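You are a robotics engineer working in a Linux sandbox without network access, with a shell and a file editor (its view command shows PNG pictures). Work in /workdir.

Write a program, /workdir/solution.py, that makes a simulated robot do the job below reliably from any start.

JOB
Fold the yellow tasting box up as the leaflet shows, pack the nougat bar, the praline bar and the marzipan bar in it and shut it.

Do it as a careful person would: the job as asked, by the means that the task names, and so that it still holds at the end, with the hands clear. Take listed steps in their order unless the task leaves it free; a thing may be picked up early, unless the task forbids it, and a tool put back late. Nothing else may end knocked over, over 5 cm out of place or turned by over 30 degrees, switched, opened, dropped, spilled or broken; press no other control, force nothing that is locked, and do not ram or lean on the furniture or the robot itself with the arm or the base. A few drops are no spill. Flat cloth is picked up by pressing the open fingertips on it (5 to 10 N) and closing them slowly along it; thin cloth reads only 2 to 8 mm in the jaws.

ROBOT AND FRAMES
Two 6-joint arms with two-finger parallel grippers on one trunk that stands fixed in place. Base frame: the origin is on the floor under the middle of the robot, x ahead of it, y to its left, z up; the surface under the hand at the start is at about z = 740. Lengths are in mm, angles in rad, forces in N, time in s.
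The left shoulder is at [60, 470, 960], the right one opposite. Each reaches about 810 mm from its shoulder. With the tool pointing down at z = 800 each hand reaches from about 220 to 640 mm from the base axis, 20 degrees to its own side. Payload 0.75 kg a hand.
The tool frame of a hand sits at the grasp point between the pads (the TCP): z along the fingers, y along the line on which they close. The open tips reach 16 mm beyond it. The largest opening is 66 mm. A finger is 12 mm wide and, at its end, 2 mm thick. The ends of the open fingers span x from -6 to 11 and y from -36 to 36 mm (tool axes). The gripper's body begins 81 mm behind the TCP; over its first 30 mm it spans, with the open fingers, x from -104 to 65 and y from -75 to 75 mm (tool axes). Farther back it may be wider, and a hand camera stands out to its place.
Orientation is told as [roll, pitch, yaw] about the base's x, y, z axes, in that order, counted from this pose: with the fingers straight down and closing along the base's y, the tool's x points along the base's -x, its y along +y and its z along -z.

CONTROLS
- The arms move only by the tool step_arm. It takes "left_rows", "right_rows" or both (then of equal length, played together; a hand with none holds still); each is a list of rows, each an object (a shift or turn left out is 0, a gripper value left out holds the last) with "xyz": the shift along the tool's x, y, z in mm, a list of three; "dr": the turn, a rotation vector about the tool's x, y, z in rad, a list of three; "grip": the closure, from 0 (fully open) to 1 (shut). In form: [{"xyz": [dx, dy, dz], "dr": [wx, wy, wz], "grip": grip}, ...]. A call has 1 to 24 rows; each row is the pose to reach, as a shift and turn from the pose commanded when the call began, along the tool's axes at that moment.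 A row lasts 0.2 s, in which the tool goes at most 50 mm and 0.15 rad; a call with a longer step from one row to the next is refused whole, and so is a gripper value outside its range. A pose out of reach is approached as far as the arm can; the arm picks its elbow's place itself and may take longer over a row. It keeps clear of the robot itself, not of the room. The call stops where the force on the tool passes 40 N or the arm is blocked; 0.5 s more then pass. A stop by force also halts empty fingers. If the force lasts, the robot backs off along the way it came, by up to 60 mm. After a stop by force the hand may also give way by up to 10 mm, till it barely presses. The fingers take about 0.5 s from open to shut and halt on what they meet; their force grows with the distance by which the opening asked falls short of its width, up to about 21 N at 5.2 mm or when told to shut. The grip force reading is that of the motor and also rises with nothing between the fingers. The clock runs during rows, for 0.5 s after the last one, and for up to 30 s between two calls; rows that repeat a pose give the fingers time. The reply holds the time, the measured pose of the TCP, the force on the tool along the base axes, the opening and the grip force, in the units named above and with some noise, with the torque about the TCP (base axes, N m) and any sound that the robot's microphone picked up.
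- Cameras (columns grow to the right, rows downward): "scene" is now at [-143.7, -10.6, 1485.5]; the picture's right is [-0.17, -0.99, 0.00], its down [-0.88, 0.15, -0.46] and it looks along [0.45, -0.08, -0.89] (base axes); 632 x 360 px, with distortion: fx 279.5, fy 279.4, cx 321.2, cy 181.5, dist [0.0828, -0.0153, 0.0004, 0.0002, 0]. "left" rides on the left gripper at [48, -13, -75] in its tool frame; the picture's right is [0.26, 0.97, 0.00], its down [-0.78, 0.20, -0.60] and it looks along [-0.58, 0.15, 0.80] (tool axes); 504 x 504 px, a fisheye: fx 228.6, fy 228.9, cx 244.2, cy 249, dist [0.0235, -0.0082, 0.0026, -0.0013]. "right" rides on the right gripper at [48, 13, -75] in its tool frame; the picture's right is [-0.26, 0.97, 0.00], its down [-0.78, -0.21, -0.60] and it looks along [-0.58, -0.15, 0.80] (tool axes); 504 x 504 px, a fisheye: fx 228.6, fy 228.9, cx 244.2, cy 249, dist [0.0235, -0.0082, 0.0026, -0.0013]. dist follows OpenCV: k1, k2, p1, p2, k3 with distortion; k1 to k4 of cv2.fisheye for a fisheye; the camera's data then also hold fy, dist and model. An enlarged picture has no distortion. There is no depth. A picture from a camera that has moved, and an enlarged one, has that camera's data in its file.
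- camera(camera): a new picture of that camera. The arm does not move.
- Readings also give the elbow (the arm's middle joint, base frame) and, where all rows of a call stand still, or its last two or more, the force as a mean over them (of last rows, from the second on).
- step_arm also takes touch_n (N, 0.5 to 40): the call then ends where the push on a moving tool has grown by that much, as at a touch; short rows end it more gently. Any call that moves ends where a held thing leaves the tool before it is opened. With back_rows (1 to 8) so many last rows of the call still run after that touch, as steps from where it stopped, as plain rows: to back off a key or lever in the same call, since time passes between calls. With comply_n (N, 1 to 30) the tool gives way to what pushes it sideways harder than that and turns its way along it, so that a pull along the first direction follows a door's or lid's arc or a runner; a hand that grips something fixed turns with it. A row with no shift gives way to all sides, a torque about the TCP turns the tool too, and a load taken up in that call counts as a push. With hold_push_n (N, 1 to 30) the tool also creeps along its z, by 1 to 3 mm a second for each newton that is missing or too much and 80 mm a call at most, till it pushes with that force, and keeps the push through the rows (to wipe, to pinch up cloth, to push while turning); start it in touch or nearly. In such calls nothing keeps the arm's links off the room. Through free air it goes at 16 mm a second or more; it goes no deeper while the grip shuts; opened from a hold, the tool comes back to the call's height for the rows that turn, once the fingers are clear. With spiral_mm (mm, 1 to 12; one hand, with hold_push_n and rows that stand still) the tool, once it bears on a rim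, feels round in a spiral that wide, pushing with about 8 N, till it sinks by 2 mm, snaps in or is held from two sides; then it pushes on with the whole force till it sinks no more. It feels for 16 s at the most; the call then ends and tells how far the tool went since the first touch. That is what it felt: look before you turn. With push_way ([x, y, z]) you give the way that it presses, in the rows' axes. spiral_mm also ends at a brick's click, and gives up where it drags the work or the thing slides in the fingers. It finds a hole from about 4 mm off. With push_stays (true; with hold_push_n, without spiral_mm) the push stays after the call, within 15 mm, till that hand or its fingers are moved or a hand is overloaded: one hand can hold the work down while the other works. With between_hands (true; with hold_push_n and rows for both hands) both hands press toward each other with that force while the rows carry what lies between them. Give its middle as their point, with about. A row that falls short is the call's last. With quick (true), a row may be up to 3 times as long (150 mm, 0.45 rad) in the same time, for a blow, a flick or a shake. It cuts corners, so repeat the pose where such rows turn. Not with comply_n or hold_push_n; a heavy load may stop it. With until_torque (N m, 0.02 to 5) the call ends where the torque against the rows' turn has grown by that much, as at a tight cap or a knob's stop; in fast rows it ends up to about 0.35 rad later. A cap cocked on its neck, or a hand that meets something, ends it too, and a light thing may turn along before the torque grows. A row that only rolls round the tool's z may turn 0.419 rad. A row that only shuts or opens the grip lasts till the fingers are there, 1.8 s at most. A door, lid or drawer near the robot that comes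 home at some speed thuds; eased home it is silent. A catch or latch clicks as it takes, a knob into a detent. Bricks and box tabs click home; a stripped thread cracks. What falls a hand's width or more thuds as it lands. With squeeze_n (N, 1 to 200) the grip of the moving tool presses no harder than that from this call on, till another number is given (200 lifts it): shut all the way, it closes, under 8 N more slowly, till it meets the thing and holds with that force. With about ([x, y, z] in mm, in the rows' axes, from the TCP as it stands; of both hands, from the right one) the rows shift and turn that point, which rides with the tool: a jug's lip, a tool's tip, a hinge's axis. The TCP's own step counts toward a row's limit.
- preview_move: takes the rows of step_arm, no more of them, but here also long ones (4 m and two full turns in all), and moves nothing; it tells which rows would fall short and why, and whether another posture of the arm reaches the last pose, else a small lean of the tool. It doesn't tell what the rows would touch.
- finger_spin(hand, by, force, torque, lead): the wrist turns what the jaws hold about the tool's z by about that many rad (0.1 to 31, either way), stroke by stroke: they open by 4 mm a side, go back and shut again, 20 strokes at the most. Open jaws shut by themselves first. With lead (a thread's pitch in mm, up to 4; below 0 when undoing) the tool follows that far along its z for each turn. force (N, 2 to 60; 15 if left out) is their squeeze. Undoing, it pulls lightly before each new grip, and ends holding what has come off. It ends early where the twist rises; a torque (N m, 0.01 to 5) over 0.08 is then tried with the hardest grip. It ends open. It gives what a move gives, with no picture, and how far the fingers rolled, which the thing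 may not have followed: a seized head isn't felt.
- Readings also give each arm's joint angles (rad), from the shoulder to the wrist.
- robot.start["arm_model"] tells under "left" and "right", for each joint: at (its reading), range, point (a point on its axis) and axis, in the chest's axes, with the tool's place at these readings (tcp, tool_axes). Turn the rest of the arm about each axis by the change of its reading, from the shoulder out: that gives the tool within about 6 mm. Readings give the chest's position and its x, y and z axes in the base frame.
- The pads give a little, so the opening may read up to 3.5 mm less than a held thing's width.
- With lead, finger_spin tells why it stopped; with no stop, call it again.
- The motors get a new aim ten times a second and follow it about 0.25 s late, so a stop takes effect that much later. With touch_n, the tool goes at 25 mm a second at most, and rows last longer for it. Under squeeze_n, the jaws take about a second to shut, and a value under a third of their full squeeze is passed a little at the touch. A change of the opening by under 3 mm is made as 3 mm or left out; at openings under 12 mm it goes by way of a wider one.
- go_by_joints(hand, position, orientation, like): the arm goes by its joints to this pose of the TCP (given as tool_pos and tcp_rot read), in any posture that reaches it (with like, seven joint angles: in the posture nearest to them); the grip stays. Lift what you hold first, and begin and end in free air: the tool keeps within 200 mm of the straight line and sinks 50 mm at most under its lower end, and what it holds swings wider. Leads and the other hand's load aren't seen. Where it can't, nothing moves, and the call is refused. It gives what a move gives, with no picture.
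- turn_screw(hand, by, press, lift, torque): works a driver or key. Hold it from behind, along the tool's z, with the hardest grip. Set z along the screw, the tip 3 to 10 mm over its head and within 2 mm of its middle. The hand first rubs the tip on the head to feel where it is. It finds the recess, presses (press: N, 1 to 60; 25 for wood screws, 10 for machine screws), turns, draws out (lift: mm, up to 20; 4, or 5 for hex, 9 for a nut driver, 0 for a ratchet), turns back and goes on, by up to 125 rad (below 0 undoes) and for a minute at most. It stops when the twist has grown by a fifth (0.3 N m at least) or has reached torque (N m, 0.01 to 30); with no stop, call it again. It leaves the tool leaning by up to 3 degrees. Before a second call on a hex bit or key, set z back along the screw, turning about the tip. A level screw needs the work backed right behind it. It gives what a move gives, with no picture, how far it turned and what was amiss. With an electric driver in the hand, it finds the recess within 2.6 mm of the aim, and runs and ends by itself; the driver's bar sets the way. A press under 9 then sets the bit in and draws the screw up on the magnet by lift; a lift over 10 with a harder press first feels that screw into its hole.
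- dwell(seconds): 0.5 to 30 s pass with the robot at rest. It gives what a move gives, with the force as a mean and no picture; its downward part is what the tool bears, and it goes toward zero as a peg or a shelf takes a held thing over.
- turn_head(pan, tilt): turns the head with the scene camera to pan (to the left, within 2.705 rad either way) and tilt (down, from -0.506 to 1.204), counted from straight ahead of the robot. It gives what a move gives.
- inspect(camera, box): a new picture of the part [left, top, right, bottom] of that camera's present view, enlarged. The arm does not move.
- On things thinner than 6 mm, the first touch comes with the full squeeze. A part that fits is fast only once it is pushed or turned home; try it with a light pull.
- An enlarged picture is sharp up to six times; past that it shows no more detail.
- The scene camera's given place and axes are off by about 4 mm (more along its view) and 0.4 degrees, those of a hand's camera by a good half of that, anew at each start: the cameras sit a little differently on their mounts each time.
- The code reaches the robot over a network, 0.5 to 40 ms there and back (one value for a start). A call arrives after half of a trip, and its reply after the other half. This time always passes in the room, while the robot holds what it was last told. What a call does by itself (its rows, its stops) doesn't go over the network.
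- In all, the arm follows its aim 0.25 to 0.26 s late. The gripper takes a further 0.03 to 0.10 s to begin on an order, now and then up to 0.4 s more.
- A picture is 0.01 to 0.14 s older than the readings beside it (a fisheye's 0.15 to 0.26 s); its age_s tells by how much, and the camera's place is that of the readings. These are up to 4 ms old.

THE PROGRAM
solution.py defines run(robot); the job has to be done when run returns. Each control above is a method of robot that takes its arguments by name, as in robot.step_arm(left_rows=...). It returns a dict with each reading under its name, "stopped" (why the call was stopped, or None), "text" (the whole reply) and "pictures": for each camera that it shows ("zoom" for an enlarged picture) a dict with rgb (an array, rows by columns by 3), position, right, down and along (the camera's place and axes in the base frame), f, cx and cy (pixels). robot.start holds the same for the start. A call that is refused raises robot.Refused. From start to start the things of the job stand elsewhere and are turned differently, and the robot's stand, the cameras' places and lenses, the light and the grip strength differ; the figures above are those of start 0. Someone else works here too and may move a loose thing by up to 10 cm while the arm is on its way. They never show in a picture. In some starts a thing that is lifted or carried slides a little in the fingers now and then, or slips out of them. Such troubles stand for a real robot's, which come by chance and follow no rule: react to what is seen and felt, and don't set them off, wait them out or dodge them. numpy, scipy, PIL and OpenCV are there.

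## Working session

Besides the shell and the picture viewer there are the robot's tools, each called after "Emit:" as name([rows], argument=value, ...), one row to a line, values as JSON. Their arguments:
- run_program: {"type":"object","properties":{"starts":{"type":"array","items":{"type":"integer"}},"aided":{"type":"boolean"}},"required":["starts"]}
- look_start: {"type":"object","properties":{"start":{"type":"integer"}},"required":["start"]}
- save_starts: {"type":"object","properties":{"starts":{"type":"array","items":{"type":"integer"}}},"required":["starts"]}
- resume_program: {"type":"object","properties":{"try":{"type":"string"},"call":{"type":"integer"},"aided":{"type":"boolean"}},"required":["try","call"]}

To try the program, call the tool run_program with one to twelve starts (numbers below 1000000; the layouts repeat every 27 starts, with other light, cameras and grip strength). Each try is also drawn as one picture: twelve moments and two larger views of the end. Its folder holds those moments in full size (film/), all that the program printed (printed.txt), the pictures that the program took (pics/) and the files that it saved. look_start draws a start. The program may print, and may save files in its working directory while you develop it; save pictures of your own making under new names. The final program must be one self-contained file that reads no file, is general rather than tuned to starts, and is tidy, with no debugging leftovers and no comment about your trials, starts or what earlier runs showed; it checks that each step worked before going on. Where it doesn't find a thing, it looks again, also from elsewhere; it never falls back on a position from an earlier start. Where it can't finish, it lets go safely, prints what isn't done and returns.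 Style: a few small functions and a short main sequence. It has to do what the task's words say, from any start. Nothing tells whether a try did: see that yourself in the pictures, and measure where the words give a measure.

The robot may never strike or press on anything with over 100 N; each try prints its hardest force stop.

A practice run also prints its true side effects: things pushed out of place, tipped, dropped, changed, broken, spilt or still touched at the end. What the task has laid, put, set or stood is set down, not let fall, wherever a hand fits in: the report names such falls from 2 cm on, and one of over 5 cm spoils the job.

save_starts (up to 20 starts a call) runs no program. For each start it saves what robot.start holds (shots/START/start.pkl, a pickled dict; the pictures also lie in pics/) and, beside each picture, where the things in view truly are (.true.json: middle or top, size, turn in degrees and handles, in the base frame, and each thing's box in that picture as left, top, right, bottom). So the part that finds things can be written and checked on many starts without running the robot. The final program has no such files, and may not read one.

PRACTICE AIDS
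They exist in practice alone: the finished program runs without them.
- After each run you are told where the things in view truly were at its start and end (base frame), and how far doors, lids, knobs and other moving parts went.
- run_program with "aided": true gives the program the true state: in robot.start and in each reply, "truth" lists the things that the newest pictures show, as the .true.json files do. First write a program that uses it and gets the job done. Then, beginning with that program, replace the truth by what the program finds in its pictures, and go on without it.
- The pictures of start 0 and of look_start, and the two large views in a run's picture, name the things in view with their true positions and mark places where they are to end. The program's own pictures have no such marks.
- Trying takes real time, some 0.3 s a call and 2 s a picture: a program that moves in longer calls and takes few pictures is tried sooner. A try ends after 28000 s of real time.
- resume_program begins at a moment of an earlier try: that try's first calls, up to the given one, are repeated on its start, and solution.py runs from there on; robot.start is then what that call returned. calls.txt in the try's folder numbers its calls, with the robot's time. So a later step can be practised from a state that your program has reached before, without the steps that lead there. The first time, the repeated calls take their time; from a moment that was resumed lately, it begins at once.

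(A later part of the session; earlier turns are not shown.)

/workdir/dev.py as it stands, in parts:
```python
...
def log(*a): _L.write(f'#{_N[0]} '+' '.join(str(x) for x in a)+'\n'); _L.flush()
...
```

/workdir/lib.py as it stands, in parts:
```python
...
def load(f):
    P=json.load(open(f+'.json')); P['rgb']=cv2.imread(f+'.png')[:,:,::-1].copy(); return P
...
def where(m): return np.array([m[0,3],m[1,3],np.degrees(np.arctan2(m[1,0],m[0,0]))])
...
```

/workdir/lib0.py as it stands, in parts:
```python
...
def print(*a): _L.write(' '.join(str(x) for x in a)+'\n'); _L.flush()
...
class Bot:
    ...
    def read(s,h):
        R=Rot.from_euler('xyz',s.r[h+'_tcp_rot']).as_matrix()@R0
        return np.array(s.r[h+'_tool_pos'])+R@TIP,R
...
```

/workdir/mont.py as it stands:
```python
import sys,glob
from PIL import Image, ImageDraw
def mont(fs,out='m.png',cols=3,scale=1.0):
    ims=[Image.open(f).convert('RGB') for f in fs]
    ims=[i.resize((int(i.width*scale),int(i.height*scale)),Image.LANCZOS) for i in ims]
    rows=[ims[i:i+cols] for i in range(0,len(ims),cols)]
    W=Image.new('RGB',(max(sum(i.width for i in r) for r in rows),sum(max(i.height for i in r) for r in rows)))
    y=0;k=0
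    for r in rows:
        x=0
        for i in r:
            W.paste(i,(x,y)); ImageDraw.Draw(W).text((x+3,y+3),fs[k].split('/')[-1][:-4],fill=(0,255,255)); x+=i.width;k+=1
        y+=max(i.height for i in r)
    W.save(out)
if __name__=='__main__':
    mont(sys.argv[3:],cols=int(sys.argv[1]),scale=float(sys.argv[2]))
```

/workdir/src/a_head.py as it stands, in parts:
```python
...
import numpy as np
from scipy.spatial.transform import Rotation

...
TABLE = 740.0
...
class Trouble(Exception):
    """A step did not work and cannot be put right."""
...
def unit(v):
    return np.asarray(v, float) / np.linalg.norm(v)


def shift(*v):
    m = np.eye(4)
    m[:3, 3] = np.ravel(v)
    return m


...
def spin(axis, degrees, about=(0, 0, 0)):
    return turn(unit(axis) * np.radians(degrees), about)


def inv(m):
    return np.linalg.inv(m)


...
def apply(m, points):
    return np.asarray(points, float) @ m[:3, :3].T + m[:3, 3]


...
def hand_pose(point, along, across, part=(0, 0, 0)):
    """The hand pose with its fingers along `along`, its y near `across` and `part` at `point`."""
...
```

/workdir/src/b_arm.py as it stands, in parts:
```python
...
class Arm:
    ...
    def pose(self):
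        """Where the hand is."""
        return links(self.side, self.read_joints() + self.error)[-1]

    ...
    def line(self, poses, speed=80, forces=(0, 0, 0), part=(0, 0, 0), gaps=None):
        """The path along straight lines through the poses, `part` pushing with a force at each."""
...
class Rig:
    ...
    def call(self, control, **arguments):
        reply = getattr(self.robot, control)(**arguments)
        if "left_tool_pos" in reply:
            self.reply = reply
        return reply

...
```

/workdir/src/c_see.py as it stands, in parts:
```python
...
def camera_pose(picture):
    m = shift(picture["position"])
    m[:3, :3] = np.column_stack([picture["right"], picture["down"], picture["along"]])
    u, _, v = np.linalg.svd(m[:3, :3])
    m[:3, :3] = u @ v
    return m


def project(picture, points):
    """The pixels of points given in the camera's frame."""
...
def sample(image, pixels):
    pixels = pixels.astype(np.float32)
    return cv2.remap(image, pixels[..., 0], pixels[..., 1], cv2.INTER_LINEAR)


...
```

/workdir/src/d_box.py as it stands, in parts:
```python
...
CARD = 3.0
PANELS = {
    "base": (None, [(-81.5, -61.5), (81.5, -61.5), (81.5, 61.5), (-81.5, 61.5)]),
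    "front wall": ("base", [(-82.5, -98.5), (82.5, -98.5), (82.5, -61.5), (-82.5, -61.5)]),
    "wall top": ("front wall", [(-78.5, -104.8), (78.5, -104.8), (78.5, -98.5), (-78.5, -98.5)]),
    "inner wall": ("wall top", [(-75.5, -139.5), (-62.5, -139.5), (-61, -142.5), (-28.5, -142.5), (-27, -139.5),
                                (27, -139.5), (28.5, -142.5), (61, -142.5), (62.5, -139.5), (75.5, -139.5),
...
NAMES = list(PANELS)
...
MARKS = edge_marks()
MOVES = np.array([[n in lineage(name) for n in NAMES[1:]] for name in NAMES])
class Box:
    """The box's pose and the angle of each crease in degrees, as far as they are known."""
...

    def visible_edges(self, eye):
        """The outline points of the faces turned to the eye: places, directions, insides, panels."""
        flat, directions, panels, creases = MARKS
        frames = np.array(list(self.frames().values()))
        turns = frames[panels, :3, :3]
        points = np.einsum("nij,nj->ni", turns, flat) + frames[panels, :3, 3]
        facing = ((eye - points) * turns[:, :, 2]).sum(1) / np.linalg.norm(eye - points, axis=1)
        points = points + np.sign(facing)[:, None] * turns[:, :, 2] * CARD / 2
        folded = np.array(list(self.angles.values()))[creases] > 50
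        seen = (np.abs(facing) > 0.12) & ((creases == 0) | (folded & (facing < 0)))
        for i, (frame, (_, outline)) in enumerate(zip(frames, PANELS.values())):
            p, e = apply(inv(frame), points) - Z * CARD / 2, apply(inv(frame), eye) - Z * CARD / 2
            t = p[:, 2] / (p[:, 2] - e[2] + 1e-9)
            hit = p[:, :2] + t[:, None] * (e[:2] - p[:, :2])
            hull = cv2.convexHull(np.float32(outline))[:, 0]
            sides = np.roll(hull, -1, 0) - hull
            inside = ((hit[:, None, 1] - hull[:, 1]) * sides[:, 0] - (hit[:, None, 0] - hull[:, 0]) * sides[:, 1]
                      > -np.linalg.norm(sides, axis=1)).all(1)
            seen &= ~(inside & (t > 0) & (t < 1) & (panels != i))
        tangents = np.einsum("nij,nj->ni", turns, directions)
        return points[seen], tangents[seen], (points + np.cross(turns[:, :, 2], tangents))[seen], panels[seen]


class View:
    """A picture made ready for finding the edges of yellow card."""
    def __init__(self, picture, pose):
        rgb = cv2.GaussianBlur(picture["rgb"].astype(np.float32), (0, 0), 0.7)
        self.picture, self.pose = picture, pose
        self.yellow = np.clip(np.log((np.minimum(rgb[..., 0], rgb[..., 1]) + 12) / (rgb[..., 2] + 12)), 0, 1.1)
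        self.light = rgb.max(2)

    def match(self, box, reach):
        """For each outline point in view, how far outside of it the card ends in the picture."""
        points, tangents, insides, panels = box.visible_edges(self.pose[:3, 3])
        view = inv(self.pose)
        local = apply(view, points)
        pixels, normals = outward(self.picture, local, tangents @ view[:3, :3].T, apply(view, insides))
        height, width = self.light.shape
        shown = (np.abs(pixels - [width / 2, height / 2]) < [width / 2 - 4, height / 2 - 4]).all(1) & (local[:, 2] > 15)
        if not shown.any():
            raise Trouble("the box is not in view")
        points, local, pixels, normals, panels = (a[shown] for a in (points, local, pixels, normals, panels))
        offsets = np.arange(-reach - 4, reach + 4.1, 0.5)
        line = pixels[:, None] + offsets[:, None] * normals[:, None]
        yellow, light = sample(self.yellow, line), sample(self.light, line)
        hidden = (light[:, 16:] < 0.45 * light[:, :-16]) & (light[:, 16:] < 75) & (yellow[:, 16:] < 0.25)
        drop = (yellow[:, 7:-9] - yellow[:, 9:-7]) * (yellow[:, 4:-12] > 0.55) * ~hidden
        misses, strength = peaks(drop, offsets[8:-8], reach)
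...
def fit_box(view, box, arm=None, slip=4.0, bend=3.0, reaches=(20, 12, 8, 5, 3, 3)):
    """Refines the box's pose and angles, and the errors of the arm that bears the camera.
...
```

View /workdir/m.png

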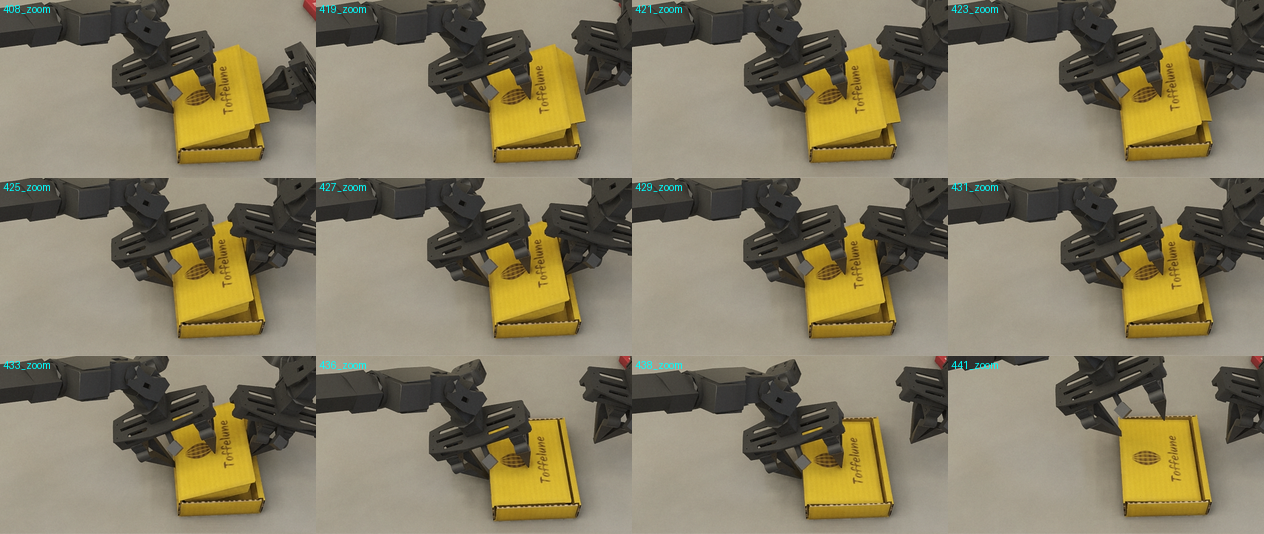

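```bash
cd /workdir && cp e.py e064.py
cat top.py | head -40; ls shots shots/0 shots/0/pics; python3 - <<'E'
import json,glob
for s in range(14):
    f=sorted(glob.glob(f'/workdir/shots/{s}/pics/*scene*true.json'))[0]
    T=json.load(open(f)); T=T['things'] if isinstance(T,dict) else T
    print(s,'; '.join(f"{t['name'].replace('yellow tasting ','')[:8]} {t.get('centre',t.get('top'))[0]:.0f},{t.get('centre',t.get('top'))[1]:.0f},{t.get('yaw',0):.0f}" for t in T if 'now' not in t and 'inside' not in t['name']))
E
```

```text
import numpy as np,cv2,json,sys
from vis0 import load
def top(P,z=740,s=4,x0=120,x1=860,y0=-560,y1=560):
    X,Y=np.meshgrid(np.arange(x1,x0,-s),np.arange(y1,y0,-s),indexing='ij')
    d=np.stack([X,Y,0*X+z],-1)-P['position']; c=np.stack([d@P['right'],d@P['down'],d@P['along']],-1)
    u,v=c[...,0]/c[...,2],c[...,1]/c[...,2]; r=u*u+v*v; k=P['dist']; f=1+k[0]*r+k[1]*r*r
    im=cv2.remap(P['rgb'],(P['cx']+P['f']*u*f).astype('f4'),(P['cy']+P['fy']*v*f).astype('f4'),cv2.INTER_LINEAR)
    return im
T=[]
for n in range(14):
    P=load(f'shots/{n}/pics/000_scene'); im=top(P).copy()
    q=lambda x,y:(int((560-y)/4),int((860-x)/4))
    cv2.rectangle(im,q(420-61,82),q(420+61,-82),(255,0,0),1); cv2.rectangle(im,q(420-142,118),q(420+242,-118),(255,0,255),1)
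    cv2.putText(im,str(n),(2,180),0,.6,(255,255,0),2); T.append(im)
T+= [T[0]*0]*2
cv2.imwrite('m.png',np.vstack([np.hstack(T[i:i+4]) for i in range(0,16,4)])[:,:,::-1])
shots:
0
1
10
11
12
13
2
3
4
5
6
7
8
9

shots/0:
pics
start.pkl

shots/0/pics:
000_left.json
000_left.png
000_left.true.json
000_right.json
000_right.png
000_right.true.json
000_scene.json
000_scene.png
000_scene.true.json
0 box 451,51,-165; nougat b 348,-268,-109; praline  462,-299,-160; marzipan 493,418,-143
1 box 389,81,157; nougat b 358,-293,175; praline  468,-255,-18; marzipan 407,327,24
2 box 435,21,-26; nougat b 412,-315,-68; praline  576,-255,72; marzipan 358,284,-5
3 box 481,-63,8; nougat b 437,-302,-175; praline  579,-334,95; marzipan 396,315,-136
4 box 478,-55,7; nougat b 370,-277,1; praline  570,-272,-176; marzipan 487,314,-165
5 box 354,-98,24; nougat b 424,-410,-77; praline  564,-250,142; marzipan 345,330,-23
6 box 438,-33,10; nougat b 528,-225,128; praline  471,-372,-108; marzipan 472,383,103
7 box 479,103,15; nougat b 546,-268,-113; praline  638,-196,121; marzipan 323,-6,88
8 box 484,77,-33; nougat b 575,-227,-35; praline  377,-240,-175; marzipan 394,271,78
9 box 389,-120,-88; nougat b 434,-333,38; praline  618,-309,114; marzipan 544,343,-80
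10 box 416,-53,-10; nougat b 519,-245,122; praline  359,-250,-62; marzipan 400,366,-51
11 box 459,37,4; nougat b 412,-248,65; praline  643,-95,-19; marzipan 499,316,-76
12 box 445,135,147; nougat b 435,-317,-154; praline  574,-256,165; marzipan 468,396,25
13 box 424,-48,165; nougat b 388,-400,-141; praline  542,-318,-65; marzipan 591,279,-104
```

```bash
cd /workdir && python3 top.py
```

```text
(no output)
```

View /workdir/m.png

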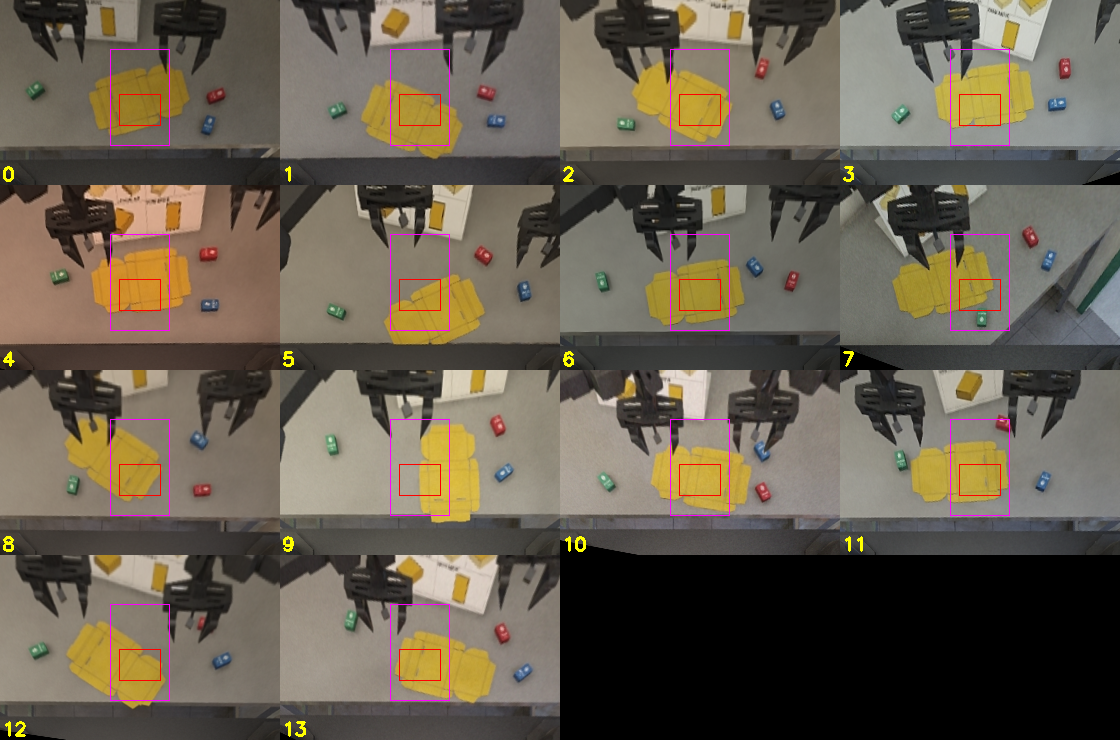

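```bash
cd /workdir && ls runs/064_start9 runs/064_start9/pics | head -30; cat runs/064_start9/pics/441_zoom.json; echo; python3 -c "
import cv2;print(cv2.imread('runs/064_start9/pics/441_zoom.png').shape)"; nproc; free -g | head -2; cat shots/0/pics/000_scene.true.json | python3 -c "
import json,sys
T=json.load(sys.stdin); T=T['things'] if isinstance(T,dict) else T
for t in T[:4]: print(t)"; ls runs | head -40 | tr '\n' ' '; grep -n "def experiment" -A28 runs/017*/solution.py 2>/dev/null | cut -c1-260
```

```text
runs/064_start9:
calls.txt
film
film.png
log.txt
pics
printed.txt
solution.py
state.pkl
v365.jpg
v375.jpg

runs/064_start9/pics:
400_zoom.json
400_zoom.png
402_zoom.json
402_zoom.png
404_left.json
404_left.png
406_zoom.json
406_zoom.png
408_zoom.json
408_zoom.png
414_right.json
414_right.png
419_zoom.json
419_zoom.png
421_zoom.json
421_zoom.png
423_zoom.json
{"position": [-130.6, -0.1, 1499.1], "right": [-0.0008, -1.0, 0.0], "down": [-0.7828, 0.0006, -0.6222], "along": [0.6222, -0.0005, -0.7828], "f": 1159.1, "cx": 307.6, "cy": 157.6, "age_s": 0.035}
(357, 632, 3)
2
               total        used        free      shared  buff/cache   available
Mem:               3           0           3           0           0           3
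{'name': 'yellow tasting box', 'centre': [451.0, 51.0, 741.0], 'size': [163.0, 123.0, 3.0], 'yaw': -165.0, 'tilt': 0, 'foot_top_z': [740.0, 743.0], 'box': [248, 106, 301, 156]}
{'name': 'nougat bar', 'centre': [348.0, -268.0, 750.0], 'size': [36.0, 64.0, 20.0], 'yaw': -109.0, 'tilt': 0, 'foot_top_z': [740.0, 760.0], 'box': [368, 130, 382, 151]}
{'name': 'yellow tasting box inside', 'top': [451.0, 49.0, 743.0], 'size': [136.0, 86.0], 'yaw': -165.0}
{'name': 'praline bar', 'centre': [462.0, -299.0, 750.0], 'size': [36.0, 64.0, 20.0], 'yaw': -160.0, 'tilt': 0, 'foot_top_z': [740.0, 760.0], 'box': [364, 102, 387, 120]}
002_start0 003_start0 004_start0 005_start0 006_start0 007_start0 008_start9 009_start9 010_start9 011_start9 012_start9 013_start9 014_start9 015_start9 016_start9 017_start9 018_start9 019_start9 020_start9 021_start9 022_start9 023_start9 024_start9 025_start9 026_start9 027_start9 028_start9 029_start9 030_start9 031_start9 032_start9 033_start9 034_start9 035_start9 036_start9 037_start9 038_start9 039_start9 040_start9 041_start9 461:def experiment(robot):
462-    rig=resume(robot,'012',33); L,R=rig.left,rig.right; B=rig.box
463-    F=[0,-33.5,0]
464-    def see(tag):
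465-        show(R,B,tag,F); rig.call('camera',camera='scene'); return truth(rig)
466-    H=lambda x,z:B@hand_pose([x,0,z],lean(18,180),-X,F)
467-    rig.play({L:L.line([shift(0,0,60)@L.aim()],100),R:R.line([shift(0,0,40)@R.aim()],100)})
468-    G=lambda z:B@hand_pose([-104,0,z],lean(18,20),X)
469-    L.travel(G(60),rest=1); look0(L,B); L.move(G(12),rest=1); show(L,B); L.move(G(-12),speed=30); show(L,B)
470-    rig.call('camera',camera='scene'); B=tb(rig)
471-    R.travel(H(126,20),rest=1); look0(R,B); R.move(H(126,6)); down(R,B,F,step=1.5); mark(rig,'ready'); zoom(rig,B[:3,3],55)
472-    for top in (15,25,40,60):
473-        R.move(H(109,-1),speed=30); see('pushed')
474-        arc=lambda a:H(-81.5+191*np.cos(np.radians(a)),1+191*np.sin(np.radians(a)))
475-        last=0
476-        for a in (4,10,15,25,40,60):
477-            if a>top: break
478-            R.move(*[arc(b) for b in np.linspace(last,a,4)[1:]],speed=50); last=a
479-            if a in(4,10,top): A=see(a)
480-        R.nudge(0,-30,10); A=see('off'); mark(rig)
481-        if A.get('left side',0)>1: break
482-        R.move(H(130,20),rest=1); look0(R,B); R.move(H(126,6)); down(R,B,F,step=1.5)
483-        if top==25: break
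484-
```

```bash
cd /workdir && for r in 018 032 034 035 036 037 038 039 048 049 051 059; do echo "== $r"; sed -n '/^def experiment/,$p' runs/${r}*/solution.py | tail -n +2 | cut -c1-330; done
```

```text
== 018
    rig=resume(robot,'017',47); L,R=rig.left,rig.right
    rig.call('camera',camera='scene'); B=tb(rig)
    F=[0,-33.5,0]
    def see(tag):
        show(R,B,tag,F); rig.call('camera',camera='scene'); return truth(rig)
    H=lambda x,z,t=18:B@hand_pose([x,0,z],lean(t,180),-X,F)
    R.move(H(109,-1),speed=30)
    arc=lambda a,r=191,t=18:H(-81.5+r*np.cos(np.radians(a)),1+r*np.sin(np.radians(a)),t)
    R.move(*[arc(b) for b in np.linspace(3,45,15)],speed=60); see(45); zoom(rig,B[:3,3],65)
    R.move(*[arc(b) for b in np.linspace(42,33,4)],speed=60); see(33)
    R.move(*[arc(b,205) for b in np.linspace(30,27,2)],speed=60); R.nudge(0,-25,0); see('off'); mark(rig)
    rig.call('dwell',seconds=10); see('10 s'); zoom(rig,B[:3,3],65)
== 032
    rig=resume(robot,'031',120); L,R=rig.left,rig.right
    rig.box.pose=shift(419,-7,740)@spin(Z,-93); adopt(rig) if 0 else None; rig.box.angles['right side']=82
    drag(L,-18,5); rise(R,90); rise(L,70); L.travel(rig.box.pose@hand_pose([-150,0,80],lean(30,0),-X)); hold(R,38,25,30,18); fold_side(L); mark(rig,'left side')
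    fold_ear(L,-1); rise(L,90); fold_ear(L,1); rise(L,90); mark(rig)
    rise(R,90); R.nudge(0,-80,0); hold(L,-38,30,30,18); fold_ear(R,1); rise(R,90); fold_ear(R,-1); rise(R,90); mark(rig,'ears done')
    see(rig); drag(L,420-rig.box.pose[0,3],0); pry_front(R); mark(rig); raise_front(R); mark(rig,'raised'); roll_front(R); mark(rig)
== 034
    rig=resume(robot,'033',176); L,R=rig.left,rig.right
    fold_ear(R,-1); rise(R,90); mark(rig,'ears done')
    see(rig); drag(L,420-rig.box.pose[0,3],0); pry_front(R); mark(rig); raise_front(R); mark(rig,'raised'); roll_front(R); mark(rig)
== 035
    rig=resume(robot,'034',209); L,R=rig.left,rig.right
    roll_front(R); mark(rig)
== 036
    rig=resume(robot,'035',238); L,R=rig.left,rig.right; B=rig.box.pose
    R.move(shift(0,0,-4)@R.aim(),forces=[0,0,-10],squeeze_n=8); show(R,B); see(rig)
    R.move(shift(0,0,-4)@R.aim(),forces=[0,0,-18],rest=3); show(R,B); A=see(rig)
    if A.get('wall top',0)<85:
        R.move(shift(0,0,8)@R.aim()); rise(L,80); L.nudge(0,40,0)
        H=lambda z:B@hand_pose([-60,-57,z],lean(50,0),-X)
        L.travel(H(65),rest=1); adopt(rig); look(L); L.move(H(48),H(42)); 
        for f in (4,8,12,18):
            L.move(H(41),forces=[0,0,-f]); show(L,B,f); see(rig)
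        L.move(H(41),H(70))
    mark(rig); R.move(R.aim(),gaps=30,rest=2,squeeze_n=200); see(rig,'open'); rise(R,90); R.nudge(0,-90,0); see(rig,'free'); mark(rig)
== 037
    rig=resume(robot,'035',238); L,R=rig.left,rig.right; B=rig.box.pose
    rig.play({R:[(R.goal,R.strain,0)]*2},squeeze_n=8); show(R,B)
    L.move(L.aim(),L.aim()@shift(0,0,-50),shift(0,50,20)@L.aim()@shift(0,0,-50))
    H=lambda z,x=-65:B@hand_pose([x,-57,z],lean(52,0),-X)
    L.travel(H(70,-100),rest=1); see(rig); adopt(rig); look(L); L.move(H(50),H(43)); show(L,B)
    for f in (4,8,12,18):
        L.move(H(41),forces=[0,0,-f]); show(L,B,f); see(rig)
    L.move(H(41),H(55,-85),H(70,-130))
    mark(rig); rig.play({R:[(R.goal,R.strain,30)]*3},squeeze_n=200); see(rig,'open'); rise(R,90); R.nudge(0,-90,0); see(rig,'free'); mark(rig)
== 038
    rig=resume(robot,'035',238); L,R=rig.left,rig.right; B=rig.box.pose
    rig.play({R:[(R.goal,R.strain,0)]*2},squeeze_n=8); show(R,B)
    L.move(L.aim(),L.aim()@shift(0,0,-50),shift(0,50,20)@L.aim()@shift(0,0,-50))
    H=lambda z,x=-60:B@hand_pose([x,-55,z],lean(64,0),-X)
    L.travel(H(70,-100),rest=1); adopt(rig); look(L); L.move(H(52),H(45)); show(L,B)
    for f in (10,16,22,26):
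        L.move(H(42),forces=B[:3,:3]@[0,f/12,-f],rest=1); show(L,B,f); A=see(rig)
    L.move(H(42),H(60,-65)); see(rig); L.move(H(75,-130))
    mark(rig); rig.play({R:[(R.goal,R.strain,30)]*3},squeeze_n=200); see(rig,'open'); rise(R,90); R.nudge(0,-110,0); see(rig,'free'); mark(rig)
== 039
    rig=resume(robot,'038',249); L,R=rig.left,rig.right; B=rig.box.pose
    H=lambda z,x=-60:B@hand_pose([x,-55,z],lean(64,0),-X)
    L.move(H(42),H(60,-65),H(75,-150)); rig.box.angles.update({'front wall':90,'wall top':88,'inner wall':92,'left side':89,'right side':89,'left front ear':90,'right front ear':90})
    G=R.pose(); R.move(G,shift(-55,0,1)@G,speed=50); rig.box.pose=shift(-60,0,0)@B; L.nudge(0,30,20,rest=1); look(L,15); mark(rig,'moved')
    B=rig.box.pose; G=R.aim(); T=B@spin(X,7,np.array([0,-63,0]))@inv(B)
    s=-1; F=[0,33.5,0]; H=lambda x,y,z:rig.box.pose@hand_pose([s*x,y,z],lean(50,90+90*s),-X,F)
    L.travel(H(140,165,50),gap=66); L.move(H(135,165,12),rest=1); look(L)
    R.move(T@G); see(rig,'tilted',up=60)
    L.move(H(128,165,1),H(92,165,1),forces=[0,0,-1],part=F,speed=50); R.move(G,forces=[0,0,-4]); see(rig,'down',up=60)
    P=lambda a:H(88,61.5+103*np.cos(np.radians(a)),1+103*np.sin(np.radians(a)))
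    L.move(*[P(a) for a in (10,20,30,40)],rest=10); see(rig,'lifted',up=60); L.move(*[P(a) for a in (30,20,10)],H(98,165,1)); see(rig,'let down',up=60); mark(rig)
    rig.play({R:[(R.goal,R.strain,30)]*3},squeeze_n=200); rise(R,90); R.nudge(0,-80,0); see(rig,'released',up=60)
    hold(R,45,155,35,18); see(rig,'held',up=60); mark(rig); fold_wing(L); mark(rig)
== 048
    rig=resume(robot,'039',253); L,R=rig.left,rig.right; box=rig.box; B=box.pose; G=R.aim()
    H,F,o=finger(L,'left lid wing',along=0); L.travel(H(60,50),gap=66); L.move(H(57,12),rest=1); look(L)
    R.move(B@spin(X,10,np.array([0,-63,0]))@inv(B)@G); L.move(H(50,1),H(10,1),forces=[0,0,-1],part=F,speed=50); seel(rig,'under')
    R.move(G); rig.play({R:[(R.goal,R.strain,30)]*3},squeeze_n=200); rise(R,80); hold(R,10,10,28,18); seel(rig,'held')
    P=lambda a:box.pose@shift(0,95*np.cos(np.radians(a))-95,95*np.sin(np.radians(a)))@inv(box.pose)@H(12,1)
    L.move(*[P(a) for a in (10,20,30,40,48)],rest=10); seel(rig,'lifted'); L.move(*[P(a) for a in (35,20,10)],H(22,1)); seel(rig,'let down'); mark(rig)
    back_off(R); hold(R,35,156,35,18); box.lid_down=True; seel(rig,'held'); sweep(L,'left lid wing',22,158); mark(rig)
    back_off(R); box.lid_down=False; seel(rig,'released'); get_under(R,'right lid wing',20); hold(L,-30,156,35,18); box.lid_down=True; sweep(R,'right lid wing',22,158)
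    back_off(L); box.lid_down=False; seel(rig,'released'); mark(rig)
== 049
    rig=resume(robot,'048',271); L,R=rig.left,rig.right; box=rig.box
    H,F,o=finger(L,'left lid wing'); L.move(H(12,3)); L.settle(); L.move(H(12,1),forces=[0,0,-1],part=F); show(L,box.pose,'under',F)
    back_off(R); hold(R,35,156,35,14); box.lid_down=True; seel(rig,'held'); sweep(L,'left lid wing',20,158); mark(rig)
    back_off(R); box.lid_down=False; get_under(R,'right lid wing',12); hold(L,-30,156,35,14); box.lid_down=True; sweep(R,'right lid wing',20,158)
    back_off(L); box.lid_down=False; seel(rig,'released'); mark(rig)
    L.travel(box.pose@hand_pose([-260,100,120],lean(35,0),-X)); G=hand_pose([0,-58,17],-Z,-Y)
    R.travel(box.pose@shift(0,0,70)@G,gap=36,rest=1); look(R); R.move(box.pose@G); R.jaws(0,squeeze_n=8); R.jaws(0)
    B0=box.pose; B1=shift(400,-90,TABLE); R.move(*[between(B0,B1,t)@shift(0,0,1)@G for t in(.25,.5,.75,1)],speed=70); box.pose=B1; R.jaws(30,squeeze_n=200); rise(R,90); seel(rig,'turned'); mark(rig)
    get_under(L,'lid flap',12); hold(R,0,172,35,14,heading=90,across=-Y); box.lid_down=True; sweep(L,'lid flap',20,165); back_off(R); box.lid_down=False; seel(rig,'released'); mark(rig)
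== 051
    rig=resume(robot,'049',295); L,R=rig.left,rig.right; box=rig.box
    hold(L,20,156,35,14,heading=30,across=-unit([.87,.5,0])); box.lid_down=True; sweep(R,'right lid wing',20,150)
    back_off(L); box.lid_down=False; seel(rig,'released'); mark(rig)
    L.travel(box.pose@hand_pose([-260,100,120],lean(35,0),-X)); G=hand_pose([0,-58,17],-Z,-Y)
    R.travel(box.pose@shift(0,0,70)@G,gap=36,rest=1); look(R); R.move(box.pose@G); R.jaws(0,squeeze_n=8); R.jaws(0)
    B0=box.pose; B1=shift(400,-90,TABLE); R.move(*[between(B0,B1,t)@shift(0,0,1)@G for t in(.25,.5,.75,1)],speed=70); box.pose=B1; R.jaws(30,squeeze_n=200); rise(R,90); seel(rig,'turned'); mark(rig)
    get_under(L,'lid flap',12); hold(R,0,162,35,14,heading=90,across=-Y); box.lid_down=True; sweep(L,'lid flap',20,165,k=1.3); back_off(R); box.lid_down=False; seel(rig,'released'); mark(rig)
== 059
    rig=resume(robot,'051',334); L,R=rig.left,rig.right; box=rig.box; Rm=box.pose[:3,:3]
    sweep(L,'lid flap',95); back_off(R); box.lid_down=False; rise(R,100); hold_top(R,14,-53)
    H=lambda y,z:box.pose@hand_pose([0,y,z],lean(50,-90),X)
    L.travel(H(260,60),gap=0); L.move(H(240,25),H(195,18)); mark(rig)
    for steps in ([(30,0),(45,5),(60,10),(75,15),(88,30),(90,48)],[(90,58),(90,66)]): push_lid(L,steps); mark(rig)
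    T=lambda y,z:box.pose@hand_pose([0,y,z],lean(62,90),-Y)
    R.move(R.aim(),T(-80,54),T(-80,82)); seel(rig,'holder off'); mark(rig)
    for p in ((-60,80),(-50,72),(-45,66)): R.move(T(*p),forces=Rm@[0,1,0],speed=50); show(R,box.pose); seel(rig)
    for p,a in (((-48,56),73),((-51,49),80)):
        q,n=lid_pose(box,90,a); rig.play({L:L.line([q],50,forces=n*2),R:R.line([T(*p)],50,forces=Rm@[0,1,0])}); show(R,box.pose); seel(rig); mark(rig)
    push_lid(L,[(90,85)],3); R.move(T(-90,60)); push_lid(L,[(90,90)],8,rest=10); mark(rig); push_lid(L,[(90,90,85,60)],0); rig.call('dwell',seconds=10); seel(rig); mark(rig)
```

```bash
cd /workdir && cat > t.py <<'E'
from lib import *
np.set_printoptions(precision=2)
crops=[]
for s in range(14):
    P=load(f'shots/{s}/pics/000_scene'); T=json.load(open(f'shots/{s}/pics/000_scene.true.json')); T=T['things'] if isinstance(T,dict) else T
    lg=np.log(P['rgb'].astype('f4')+12); pose=camera_pose(P)
    g=np.array([(x,y,740) for x in range(300,650,10) for y in range(-450,450,10)])
    tb=np.median(sample(lg,project(P,apply(inv(pose),g))[None])[0],0)
    o=[]
    for t in T:
        if 'bar' in t['name'] or t['name']=='yellow tasting box':
            m=shift(t['centre'])@spin(Z,t['yaw']); pts=apply(m,[(x,y,t['size'][2]/2) for x in(-11,11) for y in(-24,-20,20,24)])
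            c=np.median(sample(lg,project(P,apply(inv(pose),pts))[None])[0],0)-tb; o.append(f"{t['name'][0]}{'' if t['size'] in([36,64,20],[163,123,3]) else t['size']}{c-c.max()}")
    print(s,np.exp(tb).round()-12,*o)
E
python3 t.py; python3 mont.py 3 0.8 shots/10/pics/000_right.png shots/11/pics/000_left.png shots/4/pics/000_right.png
```

```text
0 [105.  98.  78.] y[ 0.   -0.13 -0.92] n[-0.85 -0.47  0.  ] p[ 0.   -0.81 -0.6 ] m[-0.3   0.   -0.05]
1 [128. 122. 111.] y[ 0.   -0.11 -0.95] n[-0.74 -0.4   0.  ] p[ 0.   -0.74 -0.61] m[-0.43  0.   -0.11]
2 [140. 131. 108.] y[ 0.   -0.1  -0.96] n[-0.24 -0.17  0.  ] p[ 0.   -0.26 -0.19] m[-0.36  0.   -0.1 ]
3 [151. 154. 142.] y[ 0.   -0.11 -0.9 ] n[-0.85 -0.38  0.  ] p[ 0.   -0.84 -0.69] m[-0.43  0.   -0.1 ]
4 [153. 119.  90.] y[ 0.   -0.12 -0.94] n[-0.79 -0.42  0.  ] p[ 0.   -0.72 -0.57] m[-0.41  0.   -0.09]
5 [135. 126. 106.] y[ 0.   -0.12 -0.99] n[-0.76 -0.39  0.  ] p[ 0.   -0.82 -0.7 ] m[-0.49  0.   -0.17]
6 [120. 119. 102.] y[ 0.   -0.11 -0.95] n[-0.32 -0.2   0.  ] p[ 0.   -0.21 -0.13] m[-0.32  0.   -0.07]
7 [120. 122. 102.] y[ 0.   -0.12 -0.95] n[-0.87 -0.46  0.  ] p[ 0.   -0.83 -0.64] m[-0.49  0.   -0.08]
8 [138. 126. 103.] y[ 0.  -0.1 -0.9] n[-0.51 -0.29  0.  ] p[ 0.   -0.57 -0.45] m[-0.24  0.   -0.04]
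9 [170. 163. 142.] y[ 0.   -0.1  -0.89] n[-0.58 -0.3   0.  ] p[ 0.   -0.64 -0.59] m[-0.42  0.   -0.14]
10 [160. 150. 131.] y[ 0.   -0.1  -0.85] n[-0.77 -0.4   0.  ] p[ 0.   -0.78 -0.58] m[-0.45  0.   -0.08]
11 [139. 137. 123.] y[ 0.   -0.12 -0.9 ] n[-0.79 -0.38  0.  ] p[ 0.   -0.79 -0.65] m[-0.24  0.   -0.05]
12 [135. 126. 104.] y[ 0.   -0.11 -0.92] n[-0.59 -0.35  0.  ] p[ 0.   -0.32 -0.18] m[-0.45  0.   -0.1 ]
13 [152. 142. 124.] y[ 0.   -0.1  -0.96] n[-0.46 -0.26  0.  ] p[ 0.   -0.65 -0.53] m[-0.24  0.   -0.07]
```

View /workdir/m.png

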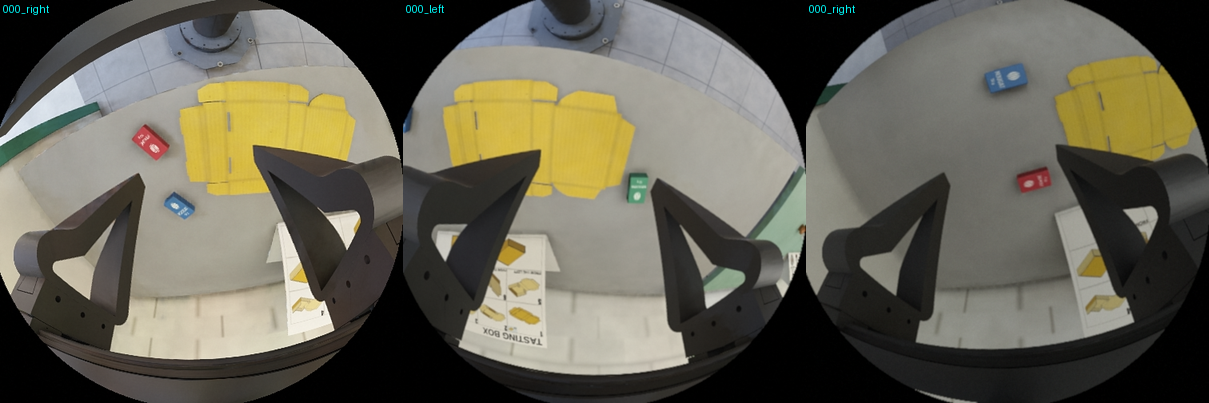

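```bash
cd /workdir
python3 - <<'E'
import re
p='src/d_box.py'; s=open(p).read()
s=s.replace('''    def visible_edges(self, eye):''','''    def outlines(self):
        """All outline points in the robot's frame, and how the panel of each is turned."""
        frames = np.array(list(self.frames().values()))[MARKS[2]]
        return np.einsum("nij,nj->ni", frames[:, :3, :3], MARKS[0]) + frames[:, :3, 3], frames[:, :3, :3]

    def way(self, *vector):
        """A direction or a force, from the box's frame to the robot's."""
        return self.pose[:3, :3] @ np.ravel(vector)

    def hands(self, along, across, part=(0, 0, 0)):
        """What gives the pose of a hand, turned like this, whose `part` is at a point of the box's frame."""
        return lambda *point: self.pose @ hand_pose(np.ravel(point), along, across, part)

    def visible_edges(self, eye):''')
s=s.replace('''        flat, directions, panels, creases = MARKS
        frames = np.array(list(self.frames().values()))
        turns = frames[panels, :3, :3]
        points = np.einsum("nij,nj->ni", turns, flat) + frames[panels, :3, 3]
''','''        _, directions, panels, creases = MARKS
        points, turns = self.outlines()
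''')
s=s.replace("enumerate(zip(frames, PANELS.values()))","enumerate(zip(self.frames().values(), PANELS.values()))")
s=s.replace('''        self.light = rgb.max(2)

''','''        self.light = rgb.max(2)
        self.card = self.yellow > 0.6
        self.dark = ~self.card & (self.light < 0.45 * np.percentile(np.r_[self.light[self.card], 160], 70))

    def pixels(self, points):
        return project(self.picture, apply(inv(self.pose), points))

    def misfit(self, box):
        """The areas where the box's shape and the yellow in the picture differ, and where both are."""
        pixels = np.int32(self.pixels(box.outlines()[0]).round())
        shape = np.zeros(self.card.shape, np.uint8)
        cv2.polylines(shape, [pixels[MARKS[2] == i] for i in range(len(NAMES))], False, 1)
        for i in range(len(NAMES)):
            cv2.fillPoly(shape, [pixels[MARKS[2] == i]], 1)
        near = cv2.dilate(shape, np.ones((41, 41), np.uint8)) > 0
        return (((shape > 0) != self.card) & near & ~self.dark).sum(), ((shape > 0) & self.card).sum()

''')
open(p,'w').write(s)
E
sed -n '/^def edge_marks/,/^MARKS/p' src/d_box.py | head -5; grep -n "SLOTS" src/d_box.py
```

```text
def edge_marks():
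    """Points along all outlines: their places, directions, panels, and the crease each lies on, if any."""
    marks = []
    for name, outline in [(name, outline) for name, (_, outline) in PANELS.items()] + [("base", s) for s in SLOTS]:
        corners = np.column_stack([outline, np.full(len(outline), CARD / 2)])
28:SLOTS = [[(x, -56.5), (x, -52), (x + 36.5, -52), (x + 36.5, -56.5)] for x in (-63, 26.5)]
44:    for name, outline in [(name, outline) for name, (_, outline) in PANELS.items()] + [("base", s) for s in SLOTS]:
```

```bash
cd /workdir && python3 - <<'E'
p='src/d_box.py'; s=open(p).read()
a=s.index("        pixels = np.int32(self.pixels(box.outlines()[0]).round())"); b=s.index("        near = cv2.dilate")
s=s[:a]+'''        shape = np.zeros(self.card.shape, np.uint8)
        for frame, (_, outline) in zip(box.frames().values(), PANELS.values()):
            corners = np.column_stack([outline, np.full(len(outline), CARD / 2)])
            rim = np.linspace(corners, np.roll(corners, -1, 0), 8, endpoint=False, axis=1).reshape(-1, 3)
            cv2.fillPoly(shape, [np.int32(self.pixels(apply(frame, rim)).round())], 1)
'''+s[b:]
open(p,'w').write(s)
E
cat > src/e_find.py <<'E'


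# ---------------------------------------------------------------- finding things

MIDDLE = np.array([0, 50, 0])  # of the flat blank, in the box's frame
BAR = np.array([(x, y, z) for x in (-18, 18) for y in (-32, 32) for z in (0, 20)])
WRAPPERS = {"nougat": (-0.8, -0.42, 0), "praline": (0, -0.8, -0.62), "marzipan": (-0.45, 0, -0.1)}  # log colours


def on_table(x, y, degrees=0):
    return shift(x, y, TABLE) @ spin(Z, degrees)


def scene_view(rig, point=(450, 0, TABLE), half=640):
    """An enlarged scene picture that shows `half` mm to either side of a point."""
    local = apply(inv(camera_pose(rig.scene)), point)
    middle, size = project(rig.scene, local), np.array([1, 0.6]) * half * rig.scene["f"] / local[2]
    picture = rig.call("inspect", camera="scene", box=[*(middle - size), *(middle + size)])["pictures"]["zoom"]
    return View(picture, camera_pose(picture))


def hand_view(arm):
    return View(arm.rig.call("camera", camera=arm.name)["pictures"][arm.name], arm.pose() @ arm.mount)


def agrees(view, box):
    differ, both = view.misfit(box)
    return differ < 0.2 * both


def search_box(view, box):
    """Tries the box, folded as it is, all over the table and leaves it where it fits the picture best."""
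    points = apply(inv(box.pose), box.outlines()[0][::8]) - MIDDLE
    cover = cv2.blur(np.float32(view.card + 0.4 * view.dark), (7, 7))
    places = np.mgrid[250:680:14, -350:350:14, TABLE:TABLE + 1].reshape(3, -1).T
    tries = []
    for yaw in range(0, 360, 8):
        scores = sample(cover, view.pixels(places[:, None] + apply(spin(Z, yaw), points))).mean(1)
        tries.append((scores.max(), shift(places[scores.argmax()]) @ spin(Z, yaw) @ shift(-MIDDLE)))
    fits = []
    for _, box.pose in sorted(tries, key=lambda t: -t[0])[:8]:
        fit_box(view, box, slip=20, bend=0.01)
        fits.append((view.misfit(box)[0], box.pose))
    box.pose = min(fits, key=lambda f: f[0])[1]


def measure(view, box, name):
    """Sets a crease to the angle at which its panel fits the picture best."""
    moving = MOVES[:, NAMES.index(name) - 1]

    def cost(angle):
        box.angles[name] = angle
        m = view.match(box, 3)
        own, good = moving[m.panels] & ~m.covered, m.found & (np.abs(m.misses) < 2)
        return view.misfit(box)[0] / 12 - (own & good).sum() + 0.3 * (own & ~good).sum()

    box.angles[name] = min(np.arange(0.0, 116, 3), key=cost)


def survey(rig, *creases):
    """Finds the box with the scene camera and measures the named creases."""
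    box = rig.box
    for _ in range(2):
        view = scene_view(rig, apply(box.pose, MIDDLE + 25 * Z), 300)
        fit_box(view, box, slip=10, bend=0.01)
        for name in creases:
            measure(view, box, name)
        fit_box(view, box, reaches=(5, 3, 3))
        if agrees(view, box):
            return
        search_box(scene_view(rig), box)
    raise Trouble("the box is not found")


def look(arm, slip=4.0):
    """Corrects the hand's place against the box by the hand's own camera."""
    box, view = arm.rig.box, hand_view(arm)
    before = arm.error, box.pose, dict(box.angles)
    fit_box(view, box, arm, slip, 1.5, (30, 20, 12, 8, 5, 3, 3))
    if not agrees(view, box):
        arm.error, box.pose, box.angles = before
        raise Trouble("the box is not as it was")


def fit_bar(view, outline, rise):
    """The bar whose shape fits an outline in the picture, and by how many mm it misses it.

    `rise` tells how far in mm the camera's height may be off.
    """
    ways = np.array([(np.cos(a), np.sin(a)) for a in np.arange(16) * np.pi / 8]).T
    seen = (outline @ ways).max(0)
    scale = 50 / (seen[:8] + seen[8:]).mean()

    def pose(p):
        return shift(0, 0, p[3]) @ on_table(*p[:3])

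    def misses(p):
        return np.r_[((view.pixels(apply(pose(p), BAR)) @ ways).max(0) - seen) * scale, p[3] / rise]

    start = least_squares(lambda p: view.pixels([*p, TABLE + 10]) - outline.mean(0), view.pose[:2, 3] + 1).x
    best = min((least_squares(misses, [*start, yaw, 0]) for yaw in (0, 60, 120)), key=lambda fit: fit.cost)
    return pose(best.x), np.sqrt(best.cost / 8)


def find_bar(view, name, near=(450, 0), within=560, rise=0.1):
    """The pose of a bar that the picture shows near a place, or None."""
    logs = np.log(cv2.GaussianBlur(view.picture["rgb"].astype(np.float32), (0, 0), 0.8) + 12)
    hue = logs - np.median(logs[~view.dark & (view.yellow < 0.45)], 0)
    hue, wrapper = hue - hue.mean(2, keepdims=True), WRAPPERS[name] - np.mean(WRAPPERS[name])
    along = hue @ unit(wrapper)
    mask = np.uint8((along > 0.45 * np.linalg.norm(wrapper)) & (along > 0.85 * np.linalg.norm(hue, axis=2)))
    blobs = cv2.findContours(cv2.morphologyEx(mask, cv2.MORPH_CLOSE, np.ones((5, 5))), cv2.RETR_EXTERNAL,
                             cv2.CHAIN_APPROX_NONE)[0]
    fits = [fit_bar(view, blob[:, 0], rise) for blob in sorted(blobs, key=len)[-4:] if len(blob) > 40]
    fits = [(miss, pose) for pose, miss in fits if miss < 3 and np.linalg.norm(pose[:2, 3] - near) < within]
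    return min(fits, key=lambda f: f[0])[1] if fits else None


def in_the_way(x, y):
    """Whether a bar there would meet the box or the hands, or is too far to take upright."""
    return (abs(y) < 275) | (x < 460) & (y > -295) & (y < 340) | (np.hypot(x - 60, abs(y) - 470) > 570)


def free_spot(view, near):
    """A place on bare table, out of the way of the work and not far from `near`."""
    x, y, z = np.mgrid[250:750:4, -620:620:4, TABLE:TABLE + 1][..., 0]
    logs = np.log(sample(view.picture["rgb"], view.pixels(np.stack([x, y, z], -1))).astype(np.float32) + 12)
    steep = cv2.morphologyEx(cv2.blur(logs, (2, 2)), cv2.MORPH_GRADIENT, np.ones((3, 3))).max(2) > 0.09
    patches = cv2.connectedComponents(np.uint8(~steep), connectivity=4)[1]
    table = patches == np.bincount(patches[~steep & (abs(y) < 400) & (x < 650)]).argmax()
    room = 4 * cv2.distanceTransform(np.pad(np.uint8(table), 1), cv2.DIST_L2, 5)[1:-1, 1:-1]
    barred = in_the_way(x, y) | in_the_way(x - 25, y - 25 * np.sign(y)) | in_the_way(x + 25, y) | (y * near[1] < 0)
    best = np.argmax(10 * np.minimum(room, 85) - np.hypot(x - near[0], y - near[1]) - 1e4 * barred)
    if room.flat[best] < 45:
        raise Trouble("there is no room for the bars")
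    return x.flat[best], y.flat[best]
E
sed -i 's/^from scipy.spatial.transform import Rotation/from scipy.optimize import least_squares\nfrom scipy.spatial.transform import Rotation/' src/a_head.py
cat > t.py <<'E'
from lib import *
ims=[]
for s in range(14):
    P=load(f'shots/{s}/pics/000_scene'); T=json.load(open(f'shots/{s}/pics/000_scene.true.json')); T=T['things'] if isinstance(T,dict) else T
    T={t['name']:t for t in T}
    P['rgb']=cv2.resize(P['rgb'],None,fx=2,fy=2); 
    for k in('f','fy'): P[k]*=2
    for k in('cx','cy'): P[k]=P[k]*2+.5
    v=View(P,camera_pose(P)); b=Box(on_table(400,0)); t0=time.time(); search_box(v,b); t=T['yellow tasting box']
    d=lambda m,t,per:(where(m)-[*t['centre'][:2],t['yaw']]+[0,0,per/2])%[1e9,1e9,per]-[0,0,per/2] if 0 else np.r_[m[:2,3]-t['centre'][:2],(where(m)[2]-t['yaw']+per/2)%per-per/2]
    o=[d(b.pose,t,360),v.misfit(b),round(time.time()-t0,1)]
    for n in WRAPPERS:
        m=find_bar(v,n); o.append(None if m is None else d(m,T[n+' bar'],180))
        if m is not None and in_the_way(*m[:2,3]):
            try: p=free_spot(v,m[:2,3]); o.append(tuple(map(int,p))); cv2.line(P['rgb'],np.int32(v.pixels(m[:3,3])),np.int32(v.pixels([*p,740])),(255,0,255),2)
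            except Trouble: o.append('NO ROOM')
    print(s,*o)
E
python3 t.py
```

```text
0 [-0.5  0.6  0.9] (np.int64(1352), np.int64(22291)) 1.0 None None None
1 [ 5.7 -1.9  0.6] (np.int64(1002), np.int64(16489)) 0.8 [12.2 -6.9 -0.2] None None
2 [-2.3  9.6  0.3] (np.int64(797), np.int64(13874)) 0.8 None None None
3 [-1.4 -1.3  0.1] (np.int64(1983), np.int64(21749)) 0.8 [-0.4 -0.1  5.6] [-0.5  1.4 -2.2] None
4 [-2.   2.2  0.3] (np.int64(699), np.int64(14318)) 0.8 None [5.4 3.1 4.9] (490, -360) None
5 [0.3 0.9 0.4] (np.int64(763), np.int64(18116)) 0.8 None [ 5.8  0.9 -7.1] (450, -532) None
6 [-3.6  4.1  0.1] (np.int64(1705), np.int64(21776)) 0.8 None None None
7 [-0.5 -1.4  0.5] (np.int64(1260), np.int64(23236)) 0.8 None [ 5.3 -1.8 -1.5] NO ROOM None
8 [-3.9 -6.6 -0.6] (np.int64(1028), np.int64(11815)) 0.9 None None None
9 [4.7 4.3 0.2] (np.int64(1214), np.int64(21155)) 0.9 None [11.2  3.2 -0.8] NO ROOM None
10 [4.9 1.8 0.5] (np.int64(1633), np.int64(24446)) 1.1 None [ 7.8  2.5 -1.2] NO ROOM None
11 [-7.3 -5.3  0.5] (np.int64(1674), np.int64(17201)) 0.8 None None None
12 [-3.5  0.6 -0.5] (np.int64(675), np.int64(23461)) 0.9 None None None
13 [-5.3 -4.2  0. ] (np.int64(1351), np.int64(18045)) 0.8 None None None
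```

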